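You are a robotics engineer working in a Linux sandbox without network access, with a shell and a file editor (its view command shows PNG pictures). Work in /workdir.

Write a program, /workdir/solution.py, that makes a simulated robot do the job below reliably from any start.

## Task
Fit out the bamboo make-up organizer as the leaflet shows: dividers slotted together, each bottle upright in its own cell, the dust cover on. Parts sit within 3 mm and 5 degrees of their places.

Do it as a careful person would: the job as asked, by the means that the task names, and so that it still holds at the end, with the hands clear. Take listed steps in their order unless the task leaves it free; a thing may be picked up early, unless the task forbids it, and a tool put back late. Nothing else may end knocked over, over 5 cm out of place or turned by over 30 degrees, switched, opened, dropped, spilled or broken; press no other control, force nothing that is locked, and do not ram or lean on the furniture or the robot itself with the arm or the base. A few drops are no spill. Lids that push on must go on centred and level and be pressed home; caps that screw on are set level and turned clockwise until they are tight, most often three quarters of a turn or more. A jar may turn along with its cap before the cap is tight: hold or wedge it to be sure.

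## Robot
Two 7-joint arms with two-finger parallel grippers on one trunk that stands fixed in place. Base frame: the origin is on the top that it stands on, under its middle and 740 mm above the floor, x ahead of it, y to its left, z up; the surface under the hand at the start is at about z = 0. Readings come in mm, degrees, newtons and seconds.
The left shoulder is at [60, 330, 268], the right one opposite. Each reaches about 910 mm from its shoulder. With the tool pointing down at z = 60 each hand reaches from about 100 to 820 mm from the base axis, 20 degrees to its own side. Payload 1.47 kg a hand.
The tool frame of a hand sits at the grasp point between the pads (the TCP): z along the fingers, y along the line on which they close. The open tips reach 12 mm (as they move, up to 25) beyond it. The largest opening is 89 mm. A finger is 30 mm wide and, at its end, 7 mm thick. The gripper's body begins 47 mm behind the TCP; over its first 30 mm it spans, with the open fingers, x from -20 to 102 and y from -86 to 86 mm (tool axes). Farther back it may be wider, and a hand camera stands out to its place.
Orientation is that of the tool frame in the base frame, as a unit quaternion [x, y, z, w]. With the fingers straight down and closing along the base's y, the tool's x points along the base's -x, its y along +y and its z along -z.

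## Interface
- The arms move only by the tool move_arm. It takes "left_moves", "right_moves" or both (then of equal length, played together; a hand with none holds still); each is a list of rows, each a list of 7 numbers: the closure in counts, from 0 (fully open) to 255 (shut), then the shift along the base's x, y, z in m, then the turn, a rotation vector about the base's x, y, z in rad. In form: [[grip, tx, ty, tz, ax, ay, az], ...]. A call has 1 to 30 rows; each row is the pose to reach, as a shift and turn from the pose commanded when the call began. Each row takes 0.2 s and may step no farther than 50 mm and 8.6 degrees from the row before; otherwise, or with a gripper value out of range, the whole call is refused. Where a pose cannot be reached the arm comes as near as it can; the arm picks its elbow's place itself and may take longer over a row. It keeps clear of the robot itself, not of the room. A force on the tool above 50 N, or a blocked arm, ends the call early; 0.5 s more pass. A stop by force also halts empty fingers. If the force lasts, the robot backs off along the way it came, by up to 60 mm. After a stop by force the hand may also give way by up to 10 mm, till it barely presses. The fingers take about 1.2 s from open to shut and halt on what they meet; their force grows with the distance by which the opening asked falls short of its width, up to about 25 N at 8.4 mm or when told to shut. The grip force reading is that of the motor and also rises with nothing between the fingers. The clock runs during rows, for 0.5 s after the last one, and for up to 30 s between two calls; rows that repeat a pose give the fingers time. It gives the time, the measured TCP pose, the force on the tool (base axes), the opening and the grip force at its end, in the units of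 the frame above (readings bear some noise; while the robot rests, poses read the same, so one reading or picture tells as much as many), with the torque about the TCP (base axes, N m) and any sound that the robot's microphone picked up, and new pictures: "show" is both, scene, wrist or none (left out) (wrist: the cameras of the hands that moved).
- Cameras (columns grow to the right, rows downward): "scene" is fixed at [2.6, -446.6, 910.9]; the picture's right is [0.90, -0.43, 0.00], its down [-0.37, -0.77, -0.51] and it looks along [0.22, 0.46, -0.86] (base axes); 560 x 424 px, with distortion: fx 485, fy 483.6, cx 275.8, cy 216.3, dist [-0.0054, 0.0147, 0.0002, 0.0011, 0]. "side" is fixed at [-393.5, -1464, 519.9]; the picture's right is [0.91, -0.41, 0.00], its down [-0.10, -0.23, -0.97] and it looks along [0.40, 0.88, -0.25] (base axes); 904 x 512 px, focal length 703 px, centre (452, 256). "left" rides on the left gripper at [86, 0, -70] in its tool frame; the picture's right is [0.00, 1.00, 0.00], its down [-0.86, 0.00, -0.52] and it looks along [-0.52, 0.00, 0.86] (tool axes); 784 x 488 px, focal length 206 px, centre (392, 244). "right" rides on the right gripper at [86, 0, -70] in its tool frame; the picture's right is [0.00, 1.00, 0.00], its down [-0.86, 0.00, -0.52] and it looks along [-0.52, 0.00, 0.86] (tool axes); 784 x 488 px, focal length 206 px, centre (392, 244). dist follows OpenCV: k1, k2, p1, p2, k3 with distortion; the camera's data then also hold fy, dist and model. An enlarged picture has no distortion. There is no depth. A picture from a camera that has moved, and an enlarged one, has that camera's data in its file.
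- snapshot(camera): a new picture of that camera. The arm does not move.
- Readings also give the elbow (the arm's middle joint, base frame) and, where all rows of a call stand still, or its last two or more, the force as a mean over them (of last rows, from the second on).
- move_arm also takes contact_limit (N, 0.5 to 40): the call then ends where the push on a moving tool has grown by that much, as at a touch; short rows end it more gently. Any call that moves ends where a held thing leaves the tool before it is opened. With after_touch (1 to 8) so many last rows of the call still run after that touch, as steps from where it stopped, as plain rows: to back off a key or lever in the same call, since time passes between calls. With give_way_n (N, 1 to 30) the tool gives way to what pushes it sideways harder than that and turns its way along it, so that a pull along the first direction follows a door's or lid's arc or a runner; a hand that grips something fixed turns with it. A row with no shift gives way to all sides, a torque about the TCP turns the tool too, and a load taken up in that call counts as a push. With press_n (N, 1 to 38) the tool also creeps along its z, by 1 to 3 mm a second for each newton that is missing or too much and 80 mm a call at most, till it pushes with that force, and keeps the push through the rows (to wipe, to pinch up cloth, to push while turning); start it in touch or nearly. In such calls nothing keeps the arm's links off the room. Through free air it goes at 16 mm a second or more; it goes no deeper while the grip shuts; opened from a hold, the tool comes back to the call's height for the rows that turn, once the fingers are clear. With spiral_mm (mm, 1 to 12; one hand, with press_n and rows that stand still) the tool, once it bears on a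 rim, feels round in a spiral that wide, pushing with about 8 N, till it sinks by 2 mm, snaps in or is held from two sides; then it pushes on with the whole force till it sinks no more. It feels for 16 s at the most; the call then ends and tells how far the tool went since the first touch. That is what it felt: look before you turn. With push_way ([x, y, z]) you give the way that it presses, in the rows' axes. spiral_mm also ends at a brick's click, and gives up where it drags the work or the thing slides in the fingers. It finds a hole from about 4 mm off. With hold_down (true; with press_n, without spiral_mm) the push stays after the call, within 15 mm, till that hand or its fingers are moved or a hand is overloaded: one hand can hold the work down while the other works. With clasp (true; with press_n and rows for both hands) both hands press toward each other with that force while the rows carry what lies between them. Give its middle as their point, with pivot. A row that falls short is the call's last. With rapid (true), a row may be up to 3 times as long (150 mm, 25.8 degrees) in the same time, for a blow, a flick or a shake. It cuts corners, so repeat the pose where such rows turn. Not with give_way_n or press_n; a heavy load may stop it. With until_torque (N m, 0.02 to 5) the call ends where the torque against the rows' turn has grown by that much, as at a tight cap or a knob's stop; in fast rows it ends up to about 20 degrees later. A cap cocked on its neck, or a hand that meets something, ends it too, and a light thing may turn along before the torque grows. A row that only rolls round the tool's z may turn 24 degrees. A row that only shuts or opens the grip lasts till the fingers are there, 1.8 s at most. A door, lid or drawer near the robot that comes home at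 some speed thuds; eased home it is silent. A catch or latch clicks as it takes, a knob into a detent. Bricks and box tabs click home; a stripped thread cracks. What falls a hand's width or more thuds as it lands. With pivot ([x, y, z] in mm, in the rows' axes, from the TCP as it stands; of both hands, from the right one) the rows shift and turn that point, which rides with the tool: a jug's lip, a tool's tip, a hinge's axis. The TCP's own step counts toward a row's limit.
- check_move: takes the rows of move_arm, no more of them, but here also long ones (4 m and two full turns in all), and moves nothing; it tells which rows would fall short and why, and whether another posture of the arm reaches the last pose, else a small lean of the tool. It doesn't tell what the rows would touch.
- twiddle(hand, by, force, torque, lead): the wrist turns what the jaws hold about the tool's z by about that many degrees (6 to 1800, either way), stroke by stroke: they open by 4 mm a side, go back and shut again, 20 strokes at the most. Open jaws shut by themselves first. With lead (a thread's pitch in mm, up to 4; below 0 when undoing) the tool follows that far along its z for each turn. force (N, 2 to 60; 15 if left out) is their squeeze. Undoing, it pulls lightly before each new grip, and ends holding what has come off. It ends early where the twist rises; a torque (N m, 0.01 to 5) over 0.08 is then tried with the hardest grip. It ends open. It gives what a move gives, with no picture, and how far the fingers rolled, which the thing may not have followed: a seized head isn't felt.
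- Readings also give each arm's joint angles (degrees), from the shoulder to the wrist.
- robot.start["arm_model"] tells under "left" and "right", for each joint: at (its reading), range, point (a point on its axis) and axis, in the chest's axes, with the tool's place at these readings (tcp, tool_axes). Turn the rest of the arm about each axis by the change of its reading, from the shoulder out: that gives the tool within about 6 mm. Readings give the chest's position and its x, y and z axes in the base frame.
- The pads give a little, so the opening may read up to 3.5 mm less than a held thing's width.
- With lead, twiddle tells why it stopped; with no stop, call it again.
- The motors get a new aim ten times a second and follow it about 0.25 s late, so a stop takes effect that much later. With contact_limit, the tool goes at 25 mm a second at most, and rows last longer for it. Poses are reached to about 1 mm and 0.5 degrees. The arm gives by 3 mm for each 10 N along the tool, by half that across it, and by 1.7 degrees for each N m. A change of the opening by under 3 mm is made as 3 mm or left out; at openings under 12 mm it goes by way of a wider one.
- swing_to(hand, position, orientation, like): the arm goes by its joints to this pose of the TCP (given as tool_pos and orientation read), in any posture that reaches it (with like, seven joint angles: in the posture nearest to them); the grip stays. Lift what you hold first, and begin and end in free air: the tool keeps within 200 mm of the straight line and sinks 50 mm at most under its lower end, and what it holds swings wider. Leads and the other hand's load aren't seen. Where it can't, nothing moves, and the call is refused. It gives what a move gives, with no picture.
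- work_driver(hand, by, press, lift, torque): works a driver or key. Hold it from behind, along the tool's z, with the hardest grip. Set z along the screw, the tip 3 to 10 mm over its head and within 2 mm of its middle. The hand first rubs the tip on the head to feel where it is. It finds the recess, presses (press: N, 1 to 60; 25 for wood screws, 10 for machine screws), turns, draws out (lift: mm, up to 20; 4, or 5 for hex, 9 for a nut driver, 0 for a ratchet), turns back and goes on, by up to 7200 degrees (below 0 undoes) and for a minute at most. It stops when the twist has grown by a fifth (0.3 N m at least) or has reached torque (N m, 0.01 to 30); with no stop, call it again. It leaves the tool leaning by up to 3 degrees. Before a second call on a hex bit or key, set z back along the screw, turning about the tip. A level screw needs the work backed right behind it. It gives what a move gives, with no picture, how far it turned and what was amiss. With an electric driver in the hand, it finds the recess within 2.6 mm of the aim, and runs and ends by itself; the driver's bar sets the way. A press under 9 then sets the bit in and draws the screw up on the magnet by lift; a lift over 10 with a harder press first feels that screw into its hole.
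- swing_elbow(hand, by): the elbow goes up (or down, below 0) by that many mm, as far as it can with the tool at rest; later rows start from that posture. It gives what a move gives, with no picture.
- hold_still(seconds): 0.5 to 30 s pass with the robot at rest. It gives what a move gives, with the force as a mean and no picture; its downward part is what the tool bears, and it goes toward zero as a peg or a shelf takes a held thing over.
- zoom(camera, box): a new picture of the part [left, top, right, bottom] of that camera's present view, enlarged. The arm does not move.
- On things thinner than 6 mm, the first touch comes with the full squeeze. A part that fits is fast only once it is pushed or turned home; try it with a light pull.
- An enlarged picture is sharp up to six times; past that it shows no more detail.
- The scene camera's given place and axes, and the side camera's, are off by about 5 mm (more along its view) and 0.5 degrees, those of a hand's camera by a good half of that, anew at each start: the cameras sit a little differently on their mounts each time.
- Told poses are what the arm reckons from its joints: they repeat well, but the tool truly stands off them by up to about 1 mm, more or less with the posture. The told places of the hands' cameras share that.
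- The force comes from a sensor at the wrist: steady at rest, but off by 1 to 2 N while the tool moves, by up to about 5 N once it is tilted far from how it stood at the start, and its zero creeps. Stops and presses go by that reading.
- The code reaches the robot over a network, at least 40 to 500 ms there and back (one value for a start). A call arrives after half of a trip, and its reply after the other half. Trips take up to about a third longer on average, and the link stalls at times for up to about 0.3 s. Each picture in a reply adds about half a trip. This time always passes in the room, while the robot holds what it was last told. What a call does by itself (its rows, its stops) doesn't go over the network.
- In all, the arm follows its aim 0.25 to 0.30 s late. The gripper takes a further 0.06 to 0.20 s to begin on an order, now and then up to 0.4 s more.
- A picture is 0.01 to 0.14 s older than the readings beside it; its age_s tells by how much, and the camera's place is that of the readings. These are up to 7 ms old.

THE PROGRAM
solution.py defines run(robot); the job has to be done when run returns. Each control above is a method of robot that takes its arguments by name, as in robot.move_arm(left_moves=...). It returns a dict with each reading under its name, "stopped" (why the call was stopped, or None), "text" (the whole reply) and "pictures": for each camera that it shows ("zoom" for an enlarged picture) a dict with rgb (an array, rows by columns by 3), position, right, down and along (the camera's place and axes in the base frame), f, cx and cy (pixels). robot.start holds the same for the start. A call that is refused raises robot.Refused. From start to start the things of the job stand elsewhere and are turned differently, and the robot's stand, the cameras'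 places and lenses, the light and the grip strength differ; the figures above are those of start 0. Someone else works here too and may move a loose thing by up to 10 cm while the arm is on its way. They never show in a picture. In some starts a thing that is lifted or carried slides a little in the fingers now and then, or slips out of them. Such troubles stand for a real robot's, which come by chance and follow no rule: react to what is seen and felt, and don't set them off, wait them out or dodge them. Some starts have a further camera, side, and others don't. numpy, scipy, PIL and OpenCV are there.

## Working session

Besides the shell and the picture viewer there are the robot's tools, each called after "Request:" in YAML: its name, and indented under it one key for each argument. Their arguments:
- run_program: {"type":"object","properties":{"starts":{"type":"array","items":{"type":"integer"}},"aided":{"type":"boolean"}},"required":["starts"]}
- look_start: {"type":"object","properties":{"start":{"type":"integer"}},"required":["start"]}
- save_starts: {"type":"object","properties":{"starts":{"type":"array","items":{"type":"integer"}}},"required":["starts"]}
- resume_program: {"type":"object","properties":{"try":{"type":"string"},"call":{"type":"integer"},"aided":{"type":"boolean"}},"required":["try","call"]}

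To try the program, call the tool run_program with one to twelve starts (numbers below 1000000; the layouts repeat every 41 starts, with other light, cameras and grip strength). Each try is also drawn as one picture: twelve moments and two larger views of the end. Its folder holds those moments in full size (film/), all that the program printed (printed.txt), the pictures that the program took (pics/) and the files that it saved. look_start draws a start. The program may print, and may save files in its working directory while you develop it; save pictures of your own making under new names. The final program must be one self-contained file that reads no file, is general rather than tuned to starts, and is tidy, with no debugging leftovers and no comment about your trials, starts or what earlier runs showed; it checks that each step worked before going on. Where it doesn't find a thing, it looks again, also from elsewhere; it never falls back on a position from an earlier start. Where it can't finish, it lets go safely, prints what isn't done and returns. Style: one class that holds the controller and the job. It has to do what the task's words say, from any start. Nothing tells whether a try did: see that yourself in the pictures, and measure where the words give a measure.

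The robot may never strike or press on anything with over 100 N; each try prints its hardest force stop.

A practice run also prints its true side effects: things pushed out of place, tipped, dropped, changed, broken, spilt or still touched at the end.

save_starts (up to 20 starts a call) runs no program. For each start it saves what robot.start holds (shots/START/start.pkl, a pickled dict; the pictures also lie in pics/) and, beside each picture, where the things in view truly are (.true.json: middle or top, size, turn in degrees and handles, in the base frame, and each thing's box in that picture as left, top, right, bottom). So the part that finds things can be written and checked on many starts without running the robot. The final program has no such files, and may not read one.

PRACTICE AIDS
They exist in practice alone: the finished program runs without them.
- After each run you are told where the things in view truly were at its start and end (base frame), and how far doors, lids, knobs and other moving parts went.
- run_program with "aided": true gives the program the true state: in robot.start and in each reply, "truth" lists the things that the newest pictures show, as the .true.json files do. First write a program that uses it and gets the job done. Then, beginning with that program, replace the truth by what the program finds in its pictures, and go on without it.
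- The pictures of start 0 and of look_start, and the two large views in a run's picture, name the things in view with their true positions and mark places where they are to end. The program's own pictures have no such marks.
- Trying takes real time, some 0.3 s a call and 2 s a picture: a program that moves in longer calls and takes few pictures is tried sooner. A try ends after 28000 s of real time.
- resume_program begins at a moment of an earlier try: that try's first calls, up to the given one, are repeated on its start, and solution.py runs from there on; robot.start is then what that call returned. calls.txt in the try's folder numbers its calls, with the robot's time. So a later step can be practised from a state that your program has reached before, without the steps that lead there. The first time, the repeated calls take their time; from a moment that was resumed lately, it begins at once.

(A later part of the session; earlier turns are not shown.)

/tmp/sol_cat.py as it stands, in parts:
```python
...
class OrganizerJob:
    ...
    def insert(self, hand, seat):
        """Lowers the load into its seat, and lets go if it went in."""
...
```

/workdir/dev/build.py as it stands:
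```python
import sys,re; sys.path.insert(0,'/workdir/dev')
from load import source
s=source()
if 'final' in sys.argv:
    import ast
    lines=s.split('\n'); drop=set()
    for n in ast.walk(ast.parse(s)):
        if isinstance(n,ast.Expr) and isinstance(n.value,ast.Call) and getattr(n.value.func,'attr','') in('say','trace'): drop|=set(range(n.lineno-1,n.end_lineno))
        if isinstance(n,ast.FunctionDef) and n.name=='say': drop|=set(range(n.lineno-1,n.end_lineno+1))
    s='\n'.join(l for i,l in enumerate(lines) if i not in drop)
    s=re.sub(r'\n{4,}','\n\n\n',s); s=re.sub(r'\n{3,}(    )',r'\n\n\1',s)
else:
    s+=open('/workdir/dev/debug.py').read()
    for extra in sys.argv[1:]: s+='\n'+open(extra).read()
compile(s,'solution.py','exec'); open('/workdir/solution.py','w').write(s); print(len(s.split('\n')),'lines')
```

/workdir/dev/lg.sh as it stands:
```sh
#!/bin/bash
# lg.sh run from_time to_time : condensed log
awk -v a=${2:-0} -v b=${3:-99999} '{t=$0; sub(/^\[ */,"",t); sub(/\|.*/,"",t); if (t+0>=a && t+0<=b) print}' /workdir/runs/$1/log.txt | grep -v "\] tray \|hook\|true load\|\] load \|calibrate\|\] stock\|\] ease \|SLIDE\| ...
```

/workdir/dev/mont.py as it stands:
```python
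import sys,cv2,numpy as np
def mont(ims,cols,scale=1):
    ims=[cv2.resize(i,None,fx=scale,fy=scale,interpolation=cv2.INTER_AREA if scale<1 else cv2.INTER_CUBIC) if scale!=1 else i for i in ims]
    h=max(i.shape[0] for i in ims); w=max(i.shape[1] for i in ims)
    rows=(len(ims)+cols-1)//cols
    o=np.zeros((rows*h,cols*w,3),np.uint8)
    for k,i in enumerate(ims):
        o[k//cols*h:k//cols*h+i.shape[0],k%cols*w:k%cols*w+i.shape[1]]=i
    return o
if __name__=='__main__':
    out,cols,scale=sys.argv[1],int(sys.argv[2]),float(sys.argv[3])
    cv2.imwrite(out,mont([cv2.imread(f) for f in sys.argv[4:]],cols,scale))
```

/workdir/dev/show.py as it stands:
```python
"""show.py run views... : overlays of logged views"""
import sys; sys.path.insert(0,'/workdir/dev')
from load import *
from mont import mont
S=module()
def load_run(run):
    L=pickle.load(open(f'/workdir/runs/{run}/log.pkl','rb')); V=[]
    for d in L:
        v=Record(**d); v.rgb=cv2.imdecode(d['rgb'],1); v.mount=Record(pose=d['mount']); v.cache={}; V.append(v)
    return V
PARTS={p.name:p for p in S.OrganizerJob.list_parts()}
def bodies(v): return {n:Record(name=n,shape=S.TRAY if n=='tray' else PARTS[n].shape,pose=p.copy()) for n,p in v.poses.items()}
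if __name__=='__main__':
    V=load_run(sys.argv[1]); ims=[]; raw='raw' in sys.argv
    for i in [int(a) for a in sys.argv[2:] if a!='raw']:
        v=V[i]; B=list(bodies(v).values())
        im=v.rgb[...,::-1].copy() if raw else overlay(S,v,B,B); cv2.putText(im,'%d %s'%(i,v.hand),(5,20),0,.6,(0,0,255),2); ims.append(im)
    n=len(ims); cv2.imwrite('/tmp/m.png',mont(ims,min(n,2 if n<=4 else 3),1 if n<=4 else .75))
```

Request:
run_program:
  starts: [119,135,136,137]
  aided: true

```text
start 119: the program ran to its end; ended at 1100 s after 553 calls; force stops 0; side effects: none; picture: runs/043_start119/film.png
truly, at the start (base frame, mm): bamboo organizer middle [328.0, 150.0, 19.0], turned -4.0 degrees; long brown divider middle [174.0, 375.0, 23.0], turned -95.0 degrees; short cream divider middle [254.0, 368.0, 23.0], turned -95.0 degrees; long brown divider middle [214.0, 372.0, 23.0], turned -95.0 degrees; short cream divider middle [294.0, 365.0, 23.0], turned -95.0 degrees; brown foundation bottle middle [274.0, -273.0, 37.0], turned -100.0 degrees; beige foundation bottle middle [484.0, -164.0, 37.0], turned 65.0 degrees; cream foundation bottle middle [406.0, -16.0, 37.0], turned 141.0 degrees; purple nail lacquer bottle middle [137.0, 161.0, 35.0], turned 177.0 degrees; red nail lacquer bottle middle [326.0, -72.0, 35.0], turned -142.0 degrees; pink nail lacquer bottle middle [181.0, 10.0, 35.0], turned 9.0 degrees; green serum bottle middle [221.0, -64.0, 39.0], turned 28.0 degrees; orange serum bottle middle [104.0, -94.0, 39.0], turned 78.0 degrees; blue serum bottle middle [423.0, -86.0, 39.0], turned 116.0 degrees; clear dust cover middle [481.0, 417.0, 55.0], turned -10.0 degrees; organizer leaflet middle [695.0, 45.0, 133.0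], turned -90.0 degrees
truly, at the end (base frame, mm): bamboo organizer middle [328.0, 149.0, 19.0], turned -4.0 degrees; long brown divider middle [342.0, 148.0, 23.0], turned 86.0 degrees; short cream divider middle [329.0, 176.0, 23.0], turned -4.0 degrees; long brown divider middle [298.0, 151.0, 23.0], turned 86.0 degrees; short cream divider middle [326.0, 123.0, 23.0], turned -4.0 degrees; brown foundation bottle middle [274.0, -273.0, 37.0], turned -100.0 degrees; beige foundation bottle middle [484.0, -164.0, 37.0], turned 65.0 degrees; cream foundation bottle middle [406.0, -16.0, 37.0], turned 141.0 degrees; purple nail lacquer bottle middle [137.0, 161.0, 35.0], turned 177.0 degrees; red nail lacquer bottle middle [326.0, -72.0, 35.0], turned -142.0 degrees; pink nail lacquer bottle middle [181.0, 10.0, 35.0], turned 9.0 degrees; green serum bottle middle [221.0, -64.0, 39.0], turned 28.0 degrees; orange serum bottle middle [104.0, -94.0, 39.0], turned 78.0 degrees; blue serum bottle middle [423.0, -86.0, 39.0], turned 116.0 degrees; clear dust cover middle [481.0, 417.0, 55.0], turned -10.0 degrees

END done 4 events 0 worst 478.4 mm 84 deg; bad: 10 cpu 378 MB 426

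start 135: the program ran to its end; ended at 1026 s after 529 calls; force stops 0; side effects: none; picture: runs/043_start135/film.png
truly, at the start (base frame, mm): bamboo organizer middle [285.0, 66.0, 19.0], turned 12.0 degrees; long brown divider middle [154.0, 315.0, 23.0], turned -83.0 degrees; short cream divider middle [233.0, 325.0, 23.0], turned -83.0 degrees; long brown divider middle [194.0, 320.0, 23.0], turned -83.0 degrees; short cream divider middle [273.0, 330.0, 23.0], turned -83.0 degrees; brown foundation bottle middle [473.0, -236.0, 37.0], turned 46.0 degrees; beige foundation bottle middle [458.0, -102.0, 37.0], turned -53.0 degrees; cream foundation bottle middle [113.0, -219.0, 37.0], turned -32.0 degrees; purple nail lacquer bottle middle [389.0, -239.0, 35.0], turned -120.0 degrees; red nail lacquer bottle middle [177.0, -170.0, 35.0], turned 61.0 degrees; pink nail lacquer bottle middle [302.0, -168.0, 35.0], turned -128.0 degrees; green serum bottle middle [359.0, -90.0, 39.0], turned 113.0 degrees; orange serum bottle middle [440.0, 134.0, 39.0], turned 69.0 degrees; blue serum bottle middle [246.0, -277.0, 39.0], turned -92.0 degrees; clear dust cover middle [449.0, 298.0, 55.0], turned 4.0 degrees; organizer leaflet middle [628.0, -90.0, 133.0], turned -91.0 degrees
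truly, at the end (base frame, mm): bamboo organizer middle [285.0, 66.0, 19.0], turned 12.0 degrees; long brown divider middle [300.0, 69.0, 23.0], turned -78.0 degrees; short cream divider middle [279.0, 91.0, 23.0], turned 12.0 degrees; long brown divider middle [256.0, 59.0, 23.0], turned -78.0 degrees; short cream divider middle [291.0, 39.0, 23.0], turned 12.0 degrees; brown foundation bottle middle [473.0, -236.0, 37.0], turned 46.0 degrees; beige foundation bottle middle [458.0, -102.0, 37.0], turned -53.0 degrees; cream foundation bottle middle [113.0, -219.0, 37.0], turned -32.0 degrees; purple nail lacquer bottle middle [389.0, -239.0, 35.0], turned -120.0 degrees; red nail lacquer bottle middle [177.0, -170.0, 35.0], turned 61.0 degrees; pink nail lacquer bottle middle [302.0, -168.0, 35.0], turned -128.0 degrees; green serum bottle middle [359.0, -90.0, 39.0], turned 113.0 degrees; orange serum bottle middle [440.0, 134.0, 39.0], turned 69.0 degrees; blue serum bottle middle [246.0, -277.0, 39.0], turned -92.0 degrees; clear dust cover middle [449.0, 298.0, 55.0], turned 4.0 degrees

END done 4 events 0 worst 423.3 mm 65 deg; bad: 10 cpu 343 MB 441

start 136: the program ran to its end; ended at 854 s after 471 calls; force stops 0; side effects: none; picture: runs/043_start136/film.png
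truly, at the start (base frame, mm): bamboo organizer middle [284.0, -6.0, 19.0], turned -137.0 degrees; long brown divider middle [174.0, 250.0, 23.0], turned -79.0 degrees; short cream divider middle [252.0, 266.0, 23.0], turned -79.0 degrees; long brown divider middle [213.0, 258.0, 23.0], turned -79.0 degrees; short cream divider middle [292.0, 274.0, 23.0], turned -79.0 degrees; brown foundation bottle middle [534.0, 59.0, 37.0], turned 107.0 degrees; beige foundation bottle middle [283.0, -215.0, 37.0], turned -98.0 degrees; cream foundation bottle middle [499.0, -13.0, 37.0], turned -17.0 degrees; purple nail lacquer bottle middle [455.0, -197.0, 35.0], turned 40.0 degrees; red nail lacquer bottle middle [502.0, -86.0, 35.0], turned 135.0 degrees; pink nail lacquer bottle middle [437.0, -281.0, 35.0], turned 77.0 degrees; green serum bottle middle [162.0, -368.0, 39.0], turned -146.0 degrees; orange serum bottle middle [53.0, -141.0, 39.0], turned 131.0 degrees; blue serum bottle middle [359.0, -206.0, 39.0], turned 106.0 degrees; clear dust cover middle [503.0, 280.0, 55.0], turned -85.0 degrees; organizer leaflet middle [700.0, -51.0, 133.0], turned -89.0 degrees
truly, at the end (base frame, mm): bamboo organizer middle [284.0, -6.0, 19.0], turned -137.0 degrees; long brown divider middle [306.0, 15.0, 23.0], turned -47.0 degrees; short cream divider middle [302.0, -26.0, 23.0], turned -137.0 degrees; long brown divider middle [274.0, -16.0, 23.0], turned -47.0 degrees; short cream divider middle [266.0, 14.0, 23.0], turned -137.0 degrees; brown foundation bottle middle [534.0, 59.0, 37.0], turned 107.0 degrees; beige foundation bottle middle [283.0, -215.0, 37.0], turned -98.0 degrees; cream foundation bottle middle [499.0, -13.0, 37.0], turned -17.0 degrees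; purple nail lacquer bottle middle [455.0, -197.0, 35.0], turned 40.0 degrees; red nail lacquer bottle middle [502.0, -86.0, 35.0], turned 135.0 degrees; pink nail lacquer bottle middle [437.0, -281.0, 35.0], turned 77.0 degrees; green serum bottle middle [162.0, -368.0, 39.0], turned -146.0 degrees; orange serum bottle middle [53.0, -141.0, 39.0], turned 131.0 degrees; blue serum bottle middle [359.0, -206.0, 39.0], turned 106.0 degrees; clear dust cover middle [503.0, 280.0, 55.0], turned -85.0 degrees
[ 336|c166|v36] NO PLAN long divider 2
END done 4 events 1 worst 368.2 mm 88 deg; bad: 10 cpu 331 MB 452

start 137: the program ran to its end; ended at 874 s after 513 calls; force stops 0; side effects: none; picture: runs/043_start137/film.png
truly, at the start (base frame, mm): bamboo organizer middle [216.0, 23.0, 19.0], turned -89.0 degrees; long brown divider middle [210.0, 235.0, 23.0], turned -70.0 degrees; short cream divider middle [285.0, 263.0, 23.0], turned -70.0 degrees; long brown divider middle [247.0, 249.0, 23.0], turned -70.0 degrees; short cream divider middle [322.0, 277.0, 23.0], turned -70.0 degrees; brown foundation bottle middle [170.0, -258.0, 37.0], turned 120.0 degrees; beige foundation bottle middle [409.0, -183.0, 37.0], turned -157.0 degrees; cream foundation bottle middle [518.0, -140.0, 37.0], turned 72.0 degrees; purple nail lacquer bottle middle [287.0, -211.0, 35.0], turned -36.0 degrees; red nail lacquer bottle middle [409.0, 144.0, 35.0], turned -61.0 degrees; pink nail lacquer bottle middle [514.0, -47.0, 35.0], turned -81.0 degrees; green serum bottle middle [424.0, 24.0, 39.0], turned -11.0 degrees; orange serum bottle middle [208.0, -147.0, 39.0], turned -4.0 degrees; blue serum bottle middle [324.0, -300.0, 39.0], turned -9.0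 degrees; clear dust cover middle [540.0, 319.0, 55.0], turned -100.0 degrees; organizer leaflet middle [677.0, -17.0, 133.0], turned -94.0 degrees
truly, at the end (base frame, mm): bamboo organizer middle [216.0, 23.0, 19.0], turned -89.0 degrees; long brown divider middle [216.0, 53.0, 23.0], turned 1.0 degrees; short cream divider middle [190.0, 23.0, 23.0], turned -89.0 degrees; long brown divider middle [217.0, 8.0, 23.0], turned 1.0 degrees; short cream divider middle [243.0, 23.0, 23.0], turned -89.0 degrees; brown foundation bottle middle [170.0, -258.0, 37.0], turned 120.0 degrees; beige foundation bottle middle [409.0, -183.0, 37.0], turned -157.0 degrees; cream foundation bottle middle [518.0, -140.0, 37.0], turned 72.0 degrees; purple nail lacquer bottle middle [287.0, -211.0, 35.0], turned -36.0 degrees; red nail lacquer bottle middle [409.0, 144.0, 35.0], turned -61.0 degrees; pink nail lacquer bottle middle [514.0, -47.0, 35.0], turned -81.0 degrees; green serum bottle middle [424.0, 24.0, 39.0], turned -11.0 degrees; orange serum bottle middle [208.0, -147.0, 39.0], turned -4.0 degrees; blue serum bottle middle [324.0, -300.0, 39.0], turned -9.0 degrees; clear dust cover middle [540.0, 319.0, 55.0], turned -100.0 degrees

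END done 4 events 0 worst 438.9 mm 68 deg; bad: 10 cpu 333 MB 442
```

```bash
cd /workdir; cp -r dev/src dev/src_043; python3 dev/build.py
```

```text
1958 lines
```

Request:
run_program:
  starts: [304,300,303,138,139,140]
  aided: true

```text
start 304: the program ran to its end; ended at 1228 s after 811 calls; force stops 0; side effects: none; picture: runs/044_start304/film.png
truly, at the start (base frame, mm): bamboo organizer middle [352.0, 127.0, 19.0], turned 104.0 degrees; long brown divider middle [260.0, 374.0, 23.0], turned -85.0 degrees; short cream divider middle [340.0, 381.0, 23.0], turned -85.0 degrees; long brown divider middle [300.0, 378.0, 23.0], turned -85.0 degrees; short cream divider middle [380.0, 385.0, 23.0], turned -85.0 degrees; brown foundation bottle middle [205.0, 12.0, 37.0], turned -12.0 degrees; beige foundation bottle middle [268.0, -73.0, 37.0], turned 81.0 degrees; cream foundation bottle middle [140.0, 179.0, 37.0], turned -106.0 degrees; purple nail lacquer bottle middle [357.0, -100.0, 35.0], turned -111.0 degrees; red nail lacquer bottle middle [300.0, -194.0, 35.0], turned -42.0 degrees; pink nail lacquer bottle middle [471.0, -86.0, 35.0], turned -27.0 degrees; green serum bottle middle [168.0, -150.0, 39.0], turned 85.0 degrees; orange serum bottle middle [321.0, -278.0, 39.0], turned 116.0 degrees; blue serum bottle middle [385.0, -290.0, 39.0], turned 171.0 degrees; clear dust cover middle [550.0, 456.0, 55.0], turned 54.0 degrees; organizer leaflet middle [656.0, 102.0, 133.0], turned -96.0 degrees
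truly, at the end (base frame, mm): bamboo organizer middle [352.0, 127.0, 19.0], turned 104.0 degrees; long brown divider middle [349.0, 141.0, 23.0], turned -166.0 degrees; short cream divider middle [326.0, 120.0, 23.0], turned 104.0 degrees; long brown divider middle [359.0, 97.0, 23.0], turned -166.0 degrees; short cream divider middle [378.0, 133.0, 23.0], turned 104.0 degrees; brown foundation bottle middle [313.0, 65.0, 45.0], turned -76.0 degrees; beige foundation bottle middle [364.0, 78.0, 45.0], turned 104.0 degrees; cream foundation bottle middle [415.0, 92.0, 45.0], turned -76.0 degrees; purple nail lacquer bottle middle [304.0, 107.0, 43.0], turned -77.0 degrees; red nail lacquer bottle middle [355.0, 119.0, 43.0], turned -76.0 degrees; pink nail lacquer bottle middle [405.0, 133.0, 43.0], turned -75.0 degrees; green serum bottle middle [291.0, 153.0, 47.0], turned 100.0 degrees; orange serum bottle middle [343.0, 167.0, 47.0], turned 179.0 degrees; blue serum bottle middle [393.0, 178.0, 47.0], turned -131.0 degrees; clear dust cover middle [353.0, 127.0, 63.0], turned -76.0 degrees
[ 918|c591|v123] EASE left 3.2 3.3:-1.1,0.1,3.3 3.3:-0.8,0.1,3.5 3.3:-0.6,-0.0,3.7 3.2:0.5
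[ 946|c611|v130] SLIDE orange serum [1.03 0.34 3.06] tilt 1 yaw -57.79
[ 952|c615|v132] SLIDE orange serum [1.28 0.19 4.57] tilt 1 yaw -56.43
[ 974|c629|v132] EASE left 3.1 3.1:-0.2,-0.3,3.1 3.1:-0.0,-0.2,3.3 3.1:0.6,0.1,1.3 3.2:-1.
[1060|c685|v145] REVIEW purple lacquer
[1070|c695|v151] REVIEW blue serum
END done 14 events 9 worst 1.7 mm 1 deg; bad: [] cpu 62 MB 443

start 300: the program ran to its end; ended at 923 s after 750 calls; force stops 0; side effects: none; picture: runs/044_start300/film.png
truly, at the start (base frame, mm): bamboo organizer middle [284.0, -6.0, 19.0], turned -137.0 degrees; long brown divider middle [174.0, 250.0, 23.0], turned -79.0 degrees; short cream divider middle [252.0, 266.0, 23.0], turned -79.0 degrees; long brown divider middle [213.0, 258.0, 23.0], turned -79.0 degrees; short cream divider middle [292.0, 274.0, 23.0], turned -79.0 degrees; brown foundation bottle middle [534.0, 59.0, 37.0], turned 107.0 degrees; beige foundation bottle middle [283.0, -215.0, 37.0], turned -98.0 degrees; cream foundation bottle middle [499.0, -13.0, 37.0], turned -17.0 degrees; purple nail lacquer bottle middle [455.0, -197.0, 35.0], turned 40.0 degrees; red nail lacquer bottle middle [502.0, -86.0, 35.0], turned 135.0 degrees; pink nail lacquer bottle middle [437.0, -281.0, 35.0], turned 77.0 degrees; green serum bottle middle [162.0, -368.0, 39.0], turned -146.0 degrees; orange serum bottle middle [53.0, -141.0, 39.0], turned 131.0 degrees; blue serum bottle middle [359.0, -206.0, 39.0], turned 106.0 degrees; clear dust cover middle [503.0, 280.0, 55.0], turned -85.0 degrees; divider holder middle [233.0, 262.0, 9.0], turned -79.0 degrees
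truly, at the end (base frame, mm): bamboo organizer middle [284.0, -6.0, 19.0], turned -137.0 degrees; long brown divider middle [274.0, -16.0, 23.0], turned -47.0 degrees; short cream divider middle [302.0, -26.0, 23.0], turned -137.0 degrees; long brown divider middle [307.0, 15.0, 23.0], turned -47.0 degrees; short cream divider middle [266.0, 13.0, 23.0], turned -137.0 degrees; brown foundation bottle middle [357.0, -12.0, 45.0], turned 43.0 degrees; beige foundation bottle middle [321.0, 28.0, 45.0], turned -137.0 degrees; cream foundation bottle middle [285.0, 66.0, 45.0], turned 43.0 degrees; purple nail lacquer bottle middle [326.0, -38.0, 43.0], turned 43.0 degrees; red nail lacquer bottle middle [290.0, 0.0, 43.0], turned -137.0 degrees; pink nail lacquer bottle middle [255.0, 39.0, 43.0], turned 42.0 degrees; green serum bottle middle [291.0, -73.0, 47.0], turned -62.0 degrees; orange serum bottle middle [254.0, -34.0, 47.0], turned 89.0 degrees; blue serum bottle middle [218.0, 5.0, 47.0], turned 153.0 degrees; clear dust cover middle [285.0, -6.0, 63.0], turned -138.0 degrees
[ 772|c617|v128] SLIDE orange serum [0.37 0.61 3.45] tilt 1 yaw -43.81
[ 776|c621|v130] SLIDE orange serum [0.65 0.63 3.75] tilt 0 yaw -44.73
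[ 835|c674|v143] REVIEW purple lacquer
[ 835|c676|v145] REVIEW blue serum
END done 14 events 4 worst 1.5 mm 1 deg; bad: [] cpu 62 MB 454

start 303: the program ran to its end; ended at 1338 s after 957 calls; force stops 0; side effects: none; picture: runs/044_start303/film.png
truly, at the start (base frame, mm): bamboo organizer middle [249.0, 37.0, 19.0], turned -92.0 degrees; long brown divider middle [221.0, 210.0, 23.0], turned -59.0 degrees; short cream divider middle [290.0, 250.0, 23.0], turned -59.0 degrees; long brown divider middle [255.0, 230.0, 23.0], turned -59.0 degrees; short cream divider middle [324.0, 271.0, 23.0], turned -59.0 degrees; beige foundation bottle middle [365.0, -90.0, 37.0], turned 44.0 degrees; cream foundation bottle middle [274.0, -142.0, 37.0], turned 13.0 degrees; purple nail lacquer bottle middle [413.0, -334.0, 35.0], turned 130.0 degrees; red nail lacquer bottle middle [507.0, -214.0, 35.0], turned 159.0 degrees; pink nail lacquer bottle middle [434.0, -103.0, 35.0], turned -20.0 degrees; green serum bottle middle [439.0, 73.0, 39.0], turned -80.0 degrees; orange serum bottle middle [257.0, -312.0, 39.0], turned 14.0 degrees; blue serum bottle middle [491.0, -281.0, 39.0], turned -157.0 degrees; clear dust cover middle [517.0, 267.0, 55.0], turned -73.0 degrees; divider holder middle [273.0, 240.0, 9.0], turned -59.0 degrees; organizer leaflet middle [692.0, -107.0, 133.0], turned -92.0 degrees
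truly, at the end (base frame, mm): bamboo organizer middle [254.0, 37.0, 19.0], turned -92.0 degrees; long brown divider middle [254.0, 22.0, 23.0], turned -3.0 degrees; short cream divider middle [280.0, 36.0, 23.0], turned -92.0 degrees; long brown divider middle [256.0, 67.0, 23.0], turned -2.0 degrees; short cream divider middle [228.0, 38.0, 23.0], turned -92.0 degrees; brown foundation bottle middle [310.0, 84.0, 45.0], turned -93.0 degrees; beige foundation bottle middle [256.0, 86.0, 45.0], turned 87.0 degrees; cream foundation bottle middle [204.0, 89.0, 45.0], turned 88.0 degrees; purple nail lacquer bottle middle [307.0, 43.0, 43.0], turned -91.0 degrees; red nail lacquer bottle middle [255.0, 45.0, 43.0], turned -93.0 degrees; pink nail lacquer bottle middle [202.0, 47.0, 43.0], turned 87.0 degrees; green serum bottle middle [305.0, -6.0, 47.0], turned -84.0 degrees; orange serum bottle middle [252.0, -5.0, 47.0], turned 60.0 degrees; blue serum bottle middle [200.0, -2.0, 47.0], turned -109.0 degrees; clear dust cover middle [254.0, 38.0, 63.0], turned -92.0 degrees
[ 216|c111|v25] LOSE long divider 1 [256.42 230.88  96.12] {'name': 'long brown divider', 
[ 216|c111|v25] DROP left None [-0.1  -0.42  3.88  0.11  0.2   0.  ] 0.00 [ 0.   0.3 -0.1]
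[ 285|c140|v33] SLIDE long divider 1 [0.95 1.01 2.69] tilt 0 yaw 0.06
[ 290|c144|v35] SLIDE long divider 1 [0.68 0.52 2.69] tilt 0 yaw 0.06
[ 329|c179|v35] EASE left 2.9 3.2:-0.1,0.2,1.9 3.2:-2.0,-1.6,7.2 3.1:-1.0,0.2,4.3 3.1:-2.4
[ 354|c201|v42] SLIDE long divider 2 [-0.06  0.8   3.83] tilt 0 yaw 0.25
END done 14 events 25 worst 1.7 mm 1 deg; bad: [] cpu 208 MB 445

start 138: the program ran to its end; ended at 1156 s after 879 calls; force stops 0; side effects: none; picture: runs/044_start138/film.png
truly, at the start (base frame, mm): bamboo organizer middle [356.0, -147.0, 19.0], turned -172.0 degrees; long brown divider middle [141.0, 125.0, 23.0], turned -62.0 degrees; short cream divider middle [212.0, 162.0, 23.0], turned -62.0 degrees; long brown divider middle [176.0, 144.0, 23.0], turned -62.0 degrees; short cream divider middle [247.0, 181.0, 23.0], turned -62.0 degrees; brown foundation bottle middle [478.0, -415.0, 37.0], turned -72.0 degrees; beige foundation bottle middle [239.0, -326.0, 37.0], turned 6.0 degrees; cream foundation bottle middle [245.0, 31.0, 37.0], turned -153.0 degrees; purple nail lacquer bottle middle [397.0, -367.0, 35.0], turned 70.0 degrees; red nail lacquer bottle middle [177.0, -26.0, 35.0], turned -76.0 degrees; pink nail lacquer bottle middle [196.0, -204.0, 35.0], turned 14.0 degrees; green serum bottle middle [503.0, -274.0, 39.0], turned 24.0 degrees; orange serum bottle middle [149.0, -138.0, 39.0], turned 122.0 degrees; blue serum bottle middle [508.0, -81.0, 39.0], turned 32.0 degrees; clear dust cover middle [494.0, 212.0, 55.0], turned 88.0 degrees; organizer leaflet middle [664.0, -209.0, 133.0], turned -91.0 degrees
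truly, at the end (base frame, mm): bamboo organizer middle [356.0, -147.0, 19.0], turned -172.0 degrees; long brown divider middle [341.0, -149.0, 23.0], turned -82.0 degrees; short cream divider middle [360.0, -173.0, 23.0], turned -172.0 degrees; long brown divider middle [386.0, -142.0, 23.0], turned -82.0 degrees; short cream divider middle [352.0, -121.0, 23.0], turned -172.0 degrees; brown foundation bottle middle [412.0, -191.0, 45.0], turned 8.0 degrees; beige foundation bottle middle [404.0, -139.0, 45.0], turned 8.0 degrees; cream foundation bottle middle [396.0, -87.0, 45.0], turned -171.0 degrees; purple nail lacquer bottle middle [371.0, -198.0, 43.0], turned -172.0 degrees; red nail lacquer bottle middle [363.0, -145.0, 43.0], turned -171.0 degrees; pink nail lacquer bottle middle [357.0, -93.0, 43.0], turned 8.0 degrees; green serum bottle middle [323.0, -205.0, 47.0], turned 29.0 degrees; orange serum bottle middle [315.0, -153.0, 47.0], turned 77.0 degrees; blue serum bottle middle [307.0, -101.0, 47.0], turned 38.0 degrees; clear dust cover middle [355.0, -146.0, 63.0], turned 8.0 degrees
[ 383|c253|v47] EASE left 27.8 29.4:2.0,-0.2,1.7 28.9:1.0,0.3,4.2 28.8:1.0,0.4,3.9 28.8:0.
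[ 383|c253|v47] NOT PLACED True None 35.75
[ 385|c254|v47] PUT BACK short divider 1
[ 408|c271|v47] EASE left 9.9 9.9:-0.5,-0.4,2.8 9.8:-0.2,-0.2,2.7 9.8:-0.1,-0.0,2.7 9.8:0.
[ 479|c299|v52] SLIDE short divider 1 [-0.12  0.56  0.41] tilt 10 yaw 0.04
[ 692|c476|v87] SLIDE beige foundation [-0.52  0.46 -0.08] tilt 4 yaw -0.96
END done 14 events 8 worst 1.7 mm 1 deg; bad: [] cpu 108 MB 437

start 139: the program ran to its end; ended at 914 s after 744 calls; force stops 0; side effects: none; picture: runs/044_start139/film.png
truly, at the start (base frame, mm): bamboo organizer middle [249.0, 37.0, 19.0], turned -92.0 degrees; long brown divider middle [221.0, 210.0, 23.0], turned -59.0 degrees; short cream divider middle [290.0, 250.0, 23.0], turned -59.0 degrees; long brown divider middle [255.0, 230.0, 23.0], turned -59.0 degrees; short cream divider middle [324.0, 271.0, 23.0], turned -59.0 degrees; brown foundation bottle middle [137.0, -157.0, 37.0], turned -38.0 degrees; beige foundation bottle middle [365.0, -90.0, 37.0], turned 44.0 degrees; cream foundation bottle middle [274.0, -142.0, 37.0], turned 13.0 degrees; purple nail lacquer bottle middle [413.0, -334.0, 35.0], turned 130.0 degrees; red nail lacquer bottle middle [507.0, -214.0, 35.0], turned 159.0 degrees; pink nail lacquer bottle middle [434.0, -103.0, 35.0], turned -20.0 degrees; green serum bottle middle [439.0, 73.0, 39.0], turned -80.0 degrees; orange serum bottle middle [257.0, -312.0, 39.0], turned 14.0 degrees; blue serum bottle middle [491.0, -281.0, 39.0], turned -157.0 degrees; clear dust cover middle [517.0, 267.0, 55.0], turned -73.0 degrees; organizer leaflet middle [692.0, -107.0, 133.0], turned -92.0 degrees
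truly, at the end (base frame, mm): bamboo organizer middle [249.0, 36.0, 19.0], turned -92.0 degrees; long brown divider middle [248.0, 22.0, 23.0], turned -2.0 degrees; short cream divider middle [276.0, 35.0, 23.0], turned -92.0 degrees; long brown divider middle [250.0, 67.0, 23.0], turned -2.0 degrees; short cream divider middle [223.0, 37.0, 23.0], turned -92.0 degrees; brown foundation bottle middle [303.0, 84.0, 45.0], turned -92.0 degrees; beige foundation bottle middle [252.0, 86.0, 45.0], turned 88.0 degrees; cream foundation bottle middle [197.0, 88.0, 45.0], turned 89.0 degrees; purple nail lacquer bottle middle [302.0, 43.0, 43.0], turned -92.0 degrees; red nail lacquer bottle middle [249.0, 44.0, 43.0], turned -91.0 degrees; pink nail lacquer bottle middle [196.0, 46.0, 43.0], turned 89.0 degrees; green serum bottle middle [300.0, -7.0, 47.0], turned -86.0 degrees; orange serum bottle middle [248.0, -4.0, 47.0], turned 58.0 degrees; blue serum bottle middle [195.0, -3.0, 47.0], turned -111.0 degrees; clear dust cover middle [249.0, 37.0, 63.0], turned -92.0 degrees
[ 273|c174|v36] SLIDE long divider 2 [ 0.42 -0.33  3.75] tilt 0 yaw -0.03
[ 273|c174|v36] LOADOFF [ 0.42 -0.17  3.72] yaw -0.12 tilt 0 gap 4.90
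[ 278|c178|v38] SLIDE long divider 2 [-0.02 -0.12  3.54] tilt 0 yaw 0.08
[ 278|c178|v38] LOADOFF [-0.02 -0.22  3.5 ] yaw 0.05 tilt 0 gap 4.90
[ 313|c212|v38] EASE left 3.3 3.5:-0.1,-0.2,3.0 3.5:-0.1,-0.2,3.0 3.5:-0.0,-0.4,3.0 3.4:-0
[ 600|c473|v92] SLIDE pink lacquer [1.27 0.04 3.66] tilt 0 yaw 2.55
END done 14 events 9 worst 1.7 mm 1 deg; bad: [] cpu 61 MB 449

start 140: the program ran to its end; ended at 984 s after 760 calls; force stops 0; side effects: none; picture: runs/044_start140/film.png
truly, at the start (base frame, mm): bamboo organizer middle [352.0, 127.0, 19.0], turned 104.0 degrees; long brown divider middle [260.0, 374.0, 23.0], turned -85.0 degrees; short cream divider middle [340.0, 381.0, 23.0], turned -85.0 degrees; long brown divider middle [300.0, 378.0, 23.0], turned -85.0 degrees; short cream divider middle [380.0, 385.0, 23.0], turned -85.0 degrees; brown foundation bottle middle [205.0, 12.0, 37.0], turned -12.0 degrees; beige foundation bottle middle [268.0, -73.0, 37.0], turned 81.0 degrees; cream foundation bottle middle [140.0, 179.0, 37.0], turned -106.0 degrees; purple nail lacquer bottle middle [357.0, -100.0, 35.0], turned -111.0 degrees; red nail lacquer bottle middle [300.0, -194.0, 35.0], turned -42.0 degrees; pink nail lacquer bottle middle [471.0, -86.0, 35.0], turned -27.0 degrees; green serum bottle middle [168.0, -150.0, 39.0], turned 85.0 degrees; orange serum bottle middle [321.0, -278.0, 39.0], turned 116.0 degrees; blue serum bottle middle [385.0, -290.0, 39.0], turned 171.0 degrees; clear dust cover middle [550.0, 456.0, 55.0], turned 54.0 degrees; organizer leaflet middle [656.0, 102.0, 133.0], turned -96.0 degrees
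truly, at the end (base frame, mm): bamboo organizer middle [352.0, 127.0, 19.0], turned 104.0 degrees; long brown divider middle [348.0, 141.0, 23.0], turned -166.0 degrees; short cream divider middle [326.0, 121.0, 23.0], turned 104.0 degrees; long brown divider middle [359.0, 97.0, 23.0], turned -166.0 degrees; short cream divider middle [377.0, 134.0, 23.0], turned 104.0 degrees; brown foundation bottle middle [312.0, 66.0, 45.0], turned -75.0 degrees; beige foundation bottle middle [363.0, 78.0, 45.0], turned 104.0 degrees; cream foundation bottle middle [414.0, 92.0, 45.0], turned -77.0 degrees; purple nail lacquer bottle middle [302.0, 106.0, 43.0], turned -77.0 degrees; red nail lacquer bottle middle [354.0, 119.0, 43.0], turned -76.0 degrees; pink nail lacquer bottle middle [405.0, 132.0, 43.0], turned -75.0 degrees; green serum bottle middle [291.0, 154.0, 47.0], turned 97.0 degrees; orange serum bottle middle [342.0, 167.0, 47.0], turned -179.0 degrees; blue serum bottle middle [393.0, 180.0, 47.0], turned -128.0 degrees; clear dust cover middle [352.0, 128.0, 63.0], turned -76.0 degrees
[ 686|c527|v105] NOT PICKED purple lacquer
[ 908|c696|v144] REVIEW green serum
END done 14 events 2 worst 1.7 mm 1 deg; bad: [] cpu 60 MB 436
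```

```bash
cd /workdir; grep -E '\] [A-Z]{3,}' runs/044_start303/log.txt | grep -v "SLIDE\|LOADOFF" | cut -c1-230; echo; W=200 dev/lg.sh 044_start138 330 560
```

```text
[ 216|c111|v25] LOSE long divider 1 [256.42 230.88  96.12] {'name': 'long brown divider', 'centre': [255.0, 230.0, 23.0], 'size': [153.0, 5.0, 30.0], 'yaw': -59.0, 'tilt': 0, 'foot_top_z': [8.0, 38.0]}
[ 216|c111|v25] DROP left None [-0.1  -0.42  3.88  0.11  0.2   0.  ] 0.00 [ 0.   0.3 -0.1]
[ 329|c179|v35] EASE left 2.9 3.2:-0.1,0.2,1.9 3.2:-2.0,-1.6,7.2 3.1:-1.0,0.2,4.3 3.1:-2.4,-0.2,7.1 3.1:2.2,-0.6,3.6 3.0:1.9,1.0,1.2 2.9:-4.5,-0.4,9.9
[ 397|c239|v44] EASE left 3.9 32.1:-1.2,0.0,1.7 30.6:-1.4,-0.2,2.7 30.6:-1.6,-0.2,2.7 3.9:0.5,0.6,1.3 3.9:-0.1,-1.2,6.4 3.9:-1.1,-1.0,6.7 3.9:1.1,0.4,3.8
[ 468|c303|v55] EASE left 4.1 4.3:-1.8,0.4,2.7 4.3:-1.5,0.2,2.6 4.3:1.2,-0.8,2.2 3.9:-0.9,-0.4,4.9 4.0:-0.0,-0.3,3.8 4.0:-0.0,-0.3,3.8
[ 482|c321|v63] NOT SEATED short divider 1
[ 537|c341|v67] NOT PICKED short divider 1
[ 547|c357|v75] NOT SEATED short divider 1
[ 622|c382|v79] NOT PICKED short divider 1
[ 739|c473|v93] LOSE cream foundation [ 274.23 -141.39   85.33] {'name': 'cream foundation bottle', 'centre': [290.0, -196.0, 20.0], 'size': [24.0, 39.0, 74.0], 'yaw': 18.0, 'tilt': 90, 'foot_top_z': [0.0, 39.0]}
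[ 739|c473|v93] DROP right None [-0.07  0.16 14.67 -0.    0.   -0.  ] 0.00 [-0.3 -0.8  0. ]
[ 904|c604|v119] NOT PICKED brown foundation
[1058|c730|v150] LOSE purple lacquer [ 413.64 -332.9    85.46] {'name': 'purple nail lacquer bottle', 'centre': [420.0, -315.0, 35.0], 'size': [31.0, 39.0, 70.0], 'yaw': 139.0, 'tilt': 0, 'foot_top_z': [0.0, 70.0]}
[1058|c730|v150] DROP right None [ 0.14  0.49 14.54 -0.14 -0.08 -0.  ] 0.00 [-0.4 -0.8  0.3]
[1254|c886|v186] EASE left 3.5 3.5:-0.3,-0.1,2.0 3.5:-1.7,-0.5,6.0 3.5:-0.6,-0.2,5.0 3.5:-0.5,-0.3,5.0 3.5:1.6,0.0,3.3 3.5:0.6,-0.2,4.1

[ 340|c219|v41] recheck short divider 1 0.74 [-0.45 0.01 0.12]
[ 351|c226|v42] recheck short divider 1 0.60 [-0.16 0.08 0.05]
[ 353|c227|v42] grip 4.80 [ 35. 37. 40. 108. -32. 47. -26.]
[ 383|c253|v47] EASE left 27.8 29.4:2,-0.2,1.7 28.9:1,0.3,4.2 28.8:1,0.4,3.9 28.8:0.7,0.4,3.5 28.1:-2.6,2.2,1.8 28:-1.4,1.3,2.8 28:-1.3,1.3,2.8
[ 383|c253|v47] NOT PLACED True None 35.75
[ 385|c254|v47] PUT BACK short divider 1
[ 408|c271|v47] EASE left 9.9 9.9:-0.5,-0.4,2.8 9.8:-0.2,-0.2,2.7 9.8:-0.1,-0,2.7 9.8:0,-0.1,2.8 9.8:0.1,-0,2.9
[ 431|c284|v49] study 0.78 2
[ 431|c284|v49] true study [-0.17 -0.43 -0.45] yaw 0.46 tilt 10 10.03
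[ 462|c287|v49] plan short divider 1 left spot -8.00 tilt -7.21 rolls -15.52 -115.34 room 12.03 4.76
[ 466|c290|v50] recheck short divider 1 0.85 [-0. -0.37 0.03]
[ 477|c297|v51] recheck short divider 1 0.84 [ 0. -0.19 -0.04]
[ 479|c298|v51] grip 4.80 [ 36. -22. 10. 172. -9. 35. -10.]
[ 530|c345|v58] seated 0.52 [-3.17 -0.15 -0.1 -0.55 0.55 -0.11]
[ 533|c349|v60] seated 0.60 [-2.56 0.74 -0.07 0.27 1.11 0.44]
[ 536|c353|v62] seated 0.85 [-0.08 0.46 1.35 -0.14 1.2 -0.17]
[ 549|c360|v62] check: right (row 12: the arm would meet the other arm; short by 6 mm and 0 degrees; another posture of the 
[ 549|c362|v62] plan short divider 2 left spot -8.00 tilt -0.00 rolls -15.27 -113.15 room 10.08 4.92
[ 556|c366|v63] recheck short divider 2 0.72 [1.2 0.48 0.1 ]
```

```bash
cd /workdir; awk -F'[][|]' '$2>=353 && $2<=384' runs/044_start138/log.txt | cut -c1-200; echo; awk -F'[][|]' '$2>=420 && $2<=660' runs/044_start303/log.txt | grep -v "check:" | cut -c1-170
```

```text
[ 353|c227|v42] grip 4.80 [ 35.  37.  40. 108. -32.  47. -26.]
[ 353|c228|v43] load 0.74 [ 0.14  0.7   0.11  0.01 -0.35 -0.22]
[ 353|c228|v43]   true load [-0.83 -0.87 -0.03] yaw 0.30 tilt 0 gap 4.80
[ 359|c232|v44] tray 0.99 [-0.94 -0.32  0.08]
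[ 359|c233|v45] load 0.72 [ 0.01 -0.17  0.01 -0.15 -0.03 -0.26]
[ 359|c233|v45]   true load [-0.56  0.    0.2 ] yaw -0.19 tilt 1 gap 4.80
[ 364|c236|v46] tray 1.00 [ 0.17 -0.16 -0.01]
[ 364|c237|v47] load 0.75 [-0.01  0.18 -0.01 -0.18  0.03  0.03]
[ 364|c237|v47]   true load [-0.45 -0.07 -0.09] yaw -0.35 tilt 1 gap 4.80
[ 383|c253|v47] EASE left 27.8 29.4:2.0,-0.2,1.7 28.9:1.0,0.3,4.2 28.8:1.0,0.4,3.9 28.8:0.7,0.4,3.5 28.1:-2.6,2.2,1.8 28.0:-1.4,1.3,2.8 28.0:-1.3,1.3,2.8
[ 383|c253|v47] NOT PLACED True None 35.75

[ 420|c260|v50] grip 4.80 [ 47. -21. -44. 168. -29.  30. -28.]
[ 420|c261|v51] load 0.77 [-0.03 -0.45 -0.01 -0.09  0.08 -0.01]
[ 420|c261|v51]   true load [ 0.77  0.61 -0.  ] yaw 0.32 tilt 0 gap 4.80
[ 426|c265|v52] tray 0.99 [ 0.22 -0.04 -0.14]
[ 426|c266|v53] load 0.73 [ 0.01 -0.16  0.02 -0.12 -0.02  0.01]
[ 426|c266|v53] SLIDE short divider 1 [-0.09 -0.04  2.91] tilt 2 yaw 0.18
[ 426|c266|v53]   true load [-0.09  0.07  2.88] yaw 0.19 tilt 2 gap 4.80
[ 431|c269|v54] tray 0.99 [-0.05 -0.1  -0.02]
[ 431|c270|v55] load 0.68 [ 0.01  0.05  0.01 -0.11 -0.03  0.09]
[ 431|c270|v55] SLIDE short divider 1 [0.34 0.55 2.81] tilt 2 yaw 0.10
[ 431|c270|v55]   true load [0.34 0.56 2.77] yaw 0.20 tilt 2 gap 4.80
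[ 468|c303|v55] EASE left 4.1 4.3:-1.8,0.4,2.7 4.3:-1.5,0.2,2.6 4.3:1.2,-0.8,2.2 3.9:-0.9,-0.4,4.9 4.0:-0.0,-0.3,3.8 4.0:-0.0,-0.3,3.8
[ 473|c308|v56] tray 0.98 [-0.25 -0.15  0.02]
[ 473|c309|v57] seated 0.52 [ 0.67  1.2   4.3  -0.72  0.27  0.  ]
[ 476|c312|v58] tray 1.00 [-0.13  0.02 -0.03]
[ 476|c313|v59] seated 0.57 [ 0.96 -1.17  3.26  0.42 -0.57 -0.18]
[ 479|c316|v60] tray 0.99 [ 0.31 -0.09 -0.  ]
[ 479|c317|v61] seated 0.82 [ 2.34  0.74  4.46 -0.26  1.05 -0.1 ]
[ 482|c320|v62] tray 0.99 [-0.14  0.44 -0.01]
[ 482|c321|v63] seated 0.82 [ 0.98 -0.97  3.46  0.22 -0.49 -0.05]
[ 482|c321|v63] NOT SEATED short divider 1
[ 488|c327|v65] study 0.65 2
[ 488|c327|v65]   true study [ 2.1  -5.46 -4.4 ] yaw 1.01 tilt 0 22.49
[ 519|c330|v65] plan short divider 1 left spot -8.00 tilt 2.21 rolls -15.93 -32.17 room 2.95 5.14
[ 523|c333|v66] recheck short divider 1 0.79 [ 0.01 -0.08 -0.1 ]
[ 532|c338|v67] recheck short divider 1 0.84 [ 0.02  0.94 -0.2 ]
[ 534|c339|v67] grip 9.20 [ 56.  -8.   8. 164. -57.  20.  24.]
[ 534|c339|v67] not gripped None
[ 537|c341|v67] NOT PICKED short divider 1
[ 539|c344|v68] tray 1.00 [ 0.1   2.83 -0.49]
[ 539|c345|v69] seated 0.76 [-2.32  0.46  1.05  0.04  1.96 -0.42]
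[ 542|c348|v70] tray 1.00 [-0.18 -0.04  0.04]
[ 542|c349|v71] seated 0.55 [ 0.75 -0.58  2.58  0.77  0.02 -0.08]
[ 544|c352|v72] tray 0.99 [ 0.04 -0.17 -0.03]
[ 544|c353|v73] seated 0.93 [ 2.27  0.2   4.38 -0.62  0.8  -0.04]
[ 547|c356|v74] tray 1.00 [0.07 0.17 0.01]
[ 547|c357|v75] seated 0.57 [ 0.77 -0.5   2.82  0.51 -0.28 -0.22]
[ 547|c357|v75] NOT SEATED short divider 1
[ 553|c363|v77] study 0.67 2
[ 553|c363|v77]   true study [ 1.17 -3.76 -1.4 ] yaw -0.39 tilt 0 14.08
[ 597|c371|v77] plan short divider 1 right spot -8.00 tilt -0.00 rolls 12.77 21.18 room 4.64 5.14
[ 611|c376|v78] recheck short divider 1 0.81 [ 0.   -0.17 -0.06]
[ 617|c379|v79] recheck short divider 1 0.91 [-0.18 -0.38 -0.09]
[ 619|c380|v79] grip 7.70 [-39. -20. 114. 145.  12.  25. -22.]
[ 619|c380|v79] not gripped None
[ 622|c382|v79] NOT PICKED short divider 1
[ 624|c385|v80] tray 0.96 [0.17 2.5  0.19]
[ 624|c386|v81] seated 0.64 [-0.64  0.54  0.65  0.16 -0.43  0.13]
[ 635|c393|v81] plan short divider 2 left spot -8.00 tilt 0.00 rolls -41.57 -40.25 room 10.08 5.41
[ 643|c397|v82] recheck short divider 2 0.74 [ 0.13  0.2  -0.01]
[ 654|c404|v83] recheck short divider 2 0.77 [-0.07  0.01 -0.06]
[ 656|c405|v83] grip 4.80 [ 14. -23.   5. 175.   4.  28. -44.]
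[ 656|c406|v84] load 0.77 [-0.   -0.7  -0.   -0.24  0.01  0.01]
[ 656|c406|v84]   true load [-0.04  0.82 -0.02] yaw 0.34 tilt 1 gap 4.80
```

```bash
cd /workdir; cat > /tmp/t.py <<'EOF'
import sys; sys.path.insert(0,'/workdir/dev')
from show import *
V=load_run('044_start303')
for i in (57,61,63,65,69,75,77,81):
    print(i,[(t['name'][:5],t['centre'],t['tilt'],t['foot_top_z'],t['yaw']) for t in V[i].truth if 'divider' in t['name'] and 'holder' not in t['name'] and t['centre'][1]<150])
EOF
python3 /tmp/t.py; python3 dev/show.py 044_start303 61 63 64 65 raw
```

```text
57 [('long ', [248.0, 23.0, 23.0], 0, [8.0, 38.0], -2.0), ('long ', [250.0, 68.0, 23.0], 0, [8.0, 38.0], -2.0), ('short', [222.0, 38.0, 23.0], 0, [8.0, 38.0], -92.0)]
61 [('long ', [248.0, 23.0, 23.0], 0, [8.0, 38.0], -2.0), ('long ', [250.0, 68.0, 23.0], 0, [8.0, 38.0], -2.0), ('short', [222.0, 38.0, 23.0], 0, [8.0, 38.0], -92.0)]
63 [('long ', [248.0, 23.0, 23.0], 0, [8.0, 38.0], -2.0), ('long ', [250.0, 68.0, 23.0], 0, [8.0, 38.0], -2.0), ('short', [222.0, 38.0, 23.0], 0, [8.0, 38.0], -92.0)]
65 [('long ', [248.0, 23.0, 23.0], 0, [8.0, 38.0], -2.0), ('long ', [250.0, 68.0, 23.0], 0, [8.0, 38.0], -2.0), ('short', [222.0, 38.0, 23.0], 0, [8.0, 38.0], -92.0)]
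69 [('long ', [251.0, 22.0, 23.0], 0, [8.0, 38.0], -3.0), ('long ', [253.0, 67.0, 23.0], 0, [8.0, 38.0], -3.0), ('short', [226.0, 38.0, 23.0], 0, [8.0, 38.0], -93.0)]
75 [('long ', [251.0, 22.0, 23.0], 0, [8.0, 38.0], -3.0), ('long ', [253.0, 67.0, 23.0], 0, [8.0, 38.0], -3.0), ('short', [226.0, 38.0, 23.0], 0, [8.0, 38.0], -93.0)]
77 [('long ', [251.0, 22.0, 23.0], 0, [8.0, 38.0], -3.0), ('long ', [253.0, 67.0, 23.0], 0, [8.0, 38.0], -3.0), ('short', [226.0, 38.0, 23.0], 0, [8.0, 38.0], -93.0)]
81 [('long ', [254.0, 22.0, 23.0], 0, [8.0, 38.0], -3.0), ('long ', [256.0, 67.0, 23.0], 0, [8.0, 38.0], -2.0), ('short', [228.0, 38.0, 23.0], 0, [8.0, 38.0], -92.0)]
```

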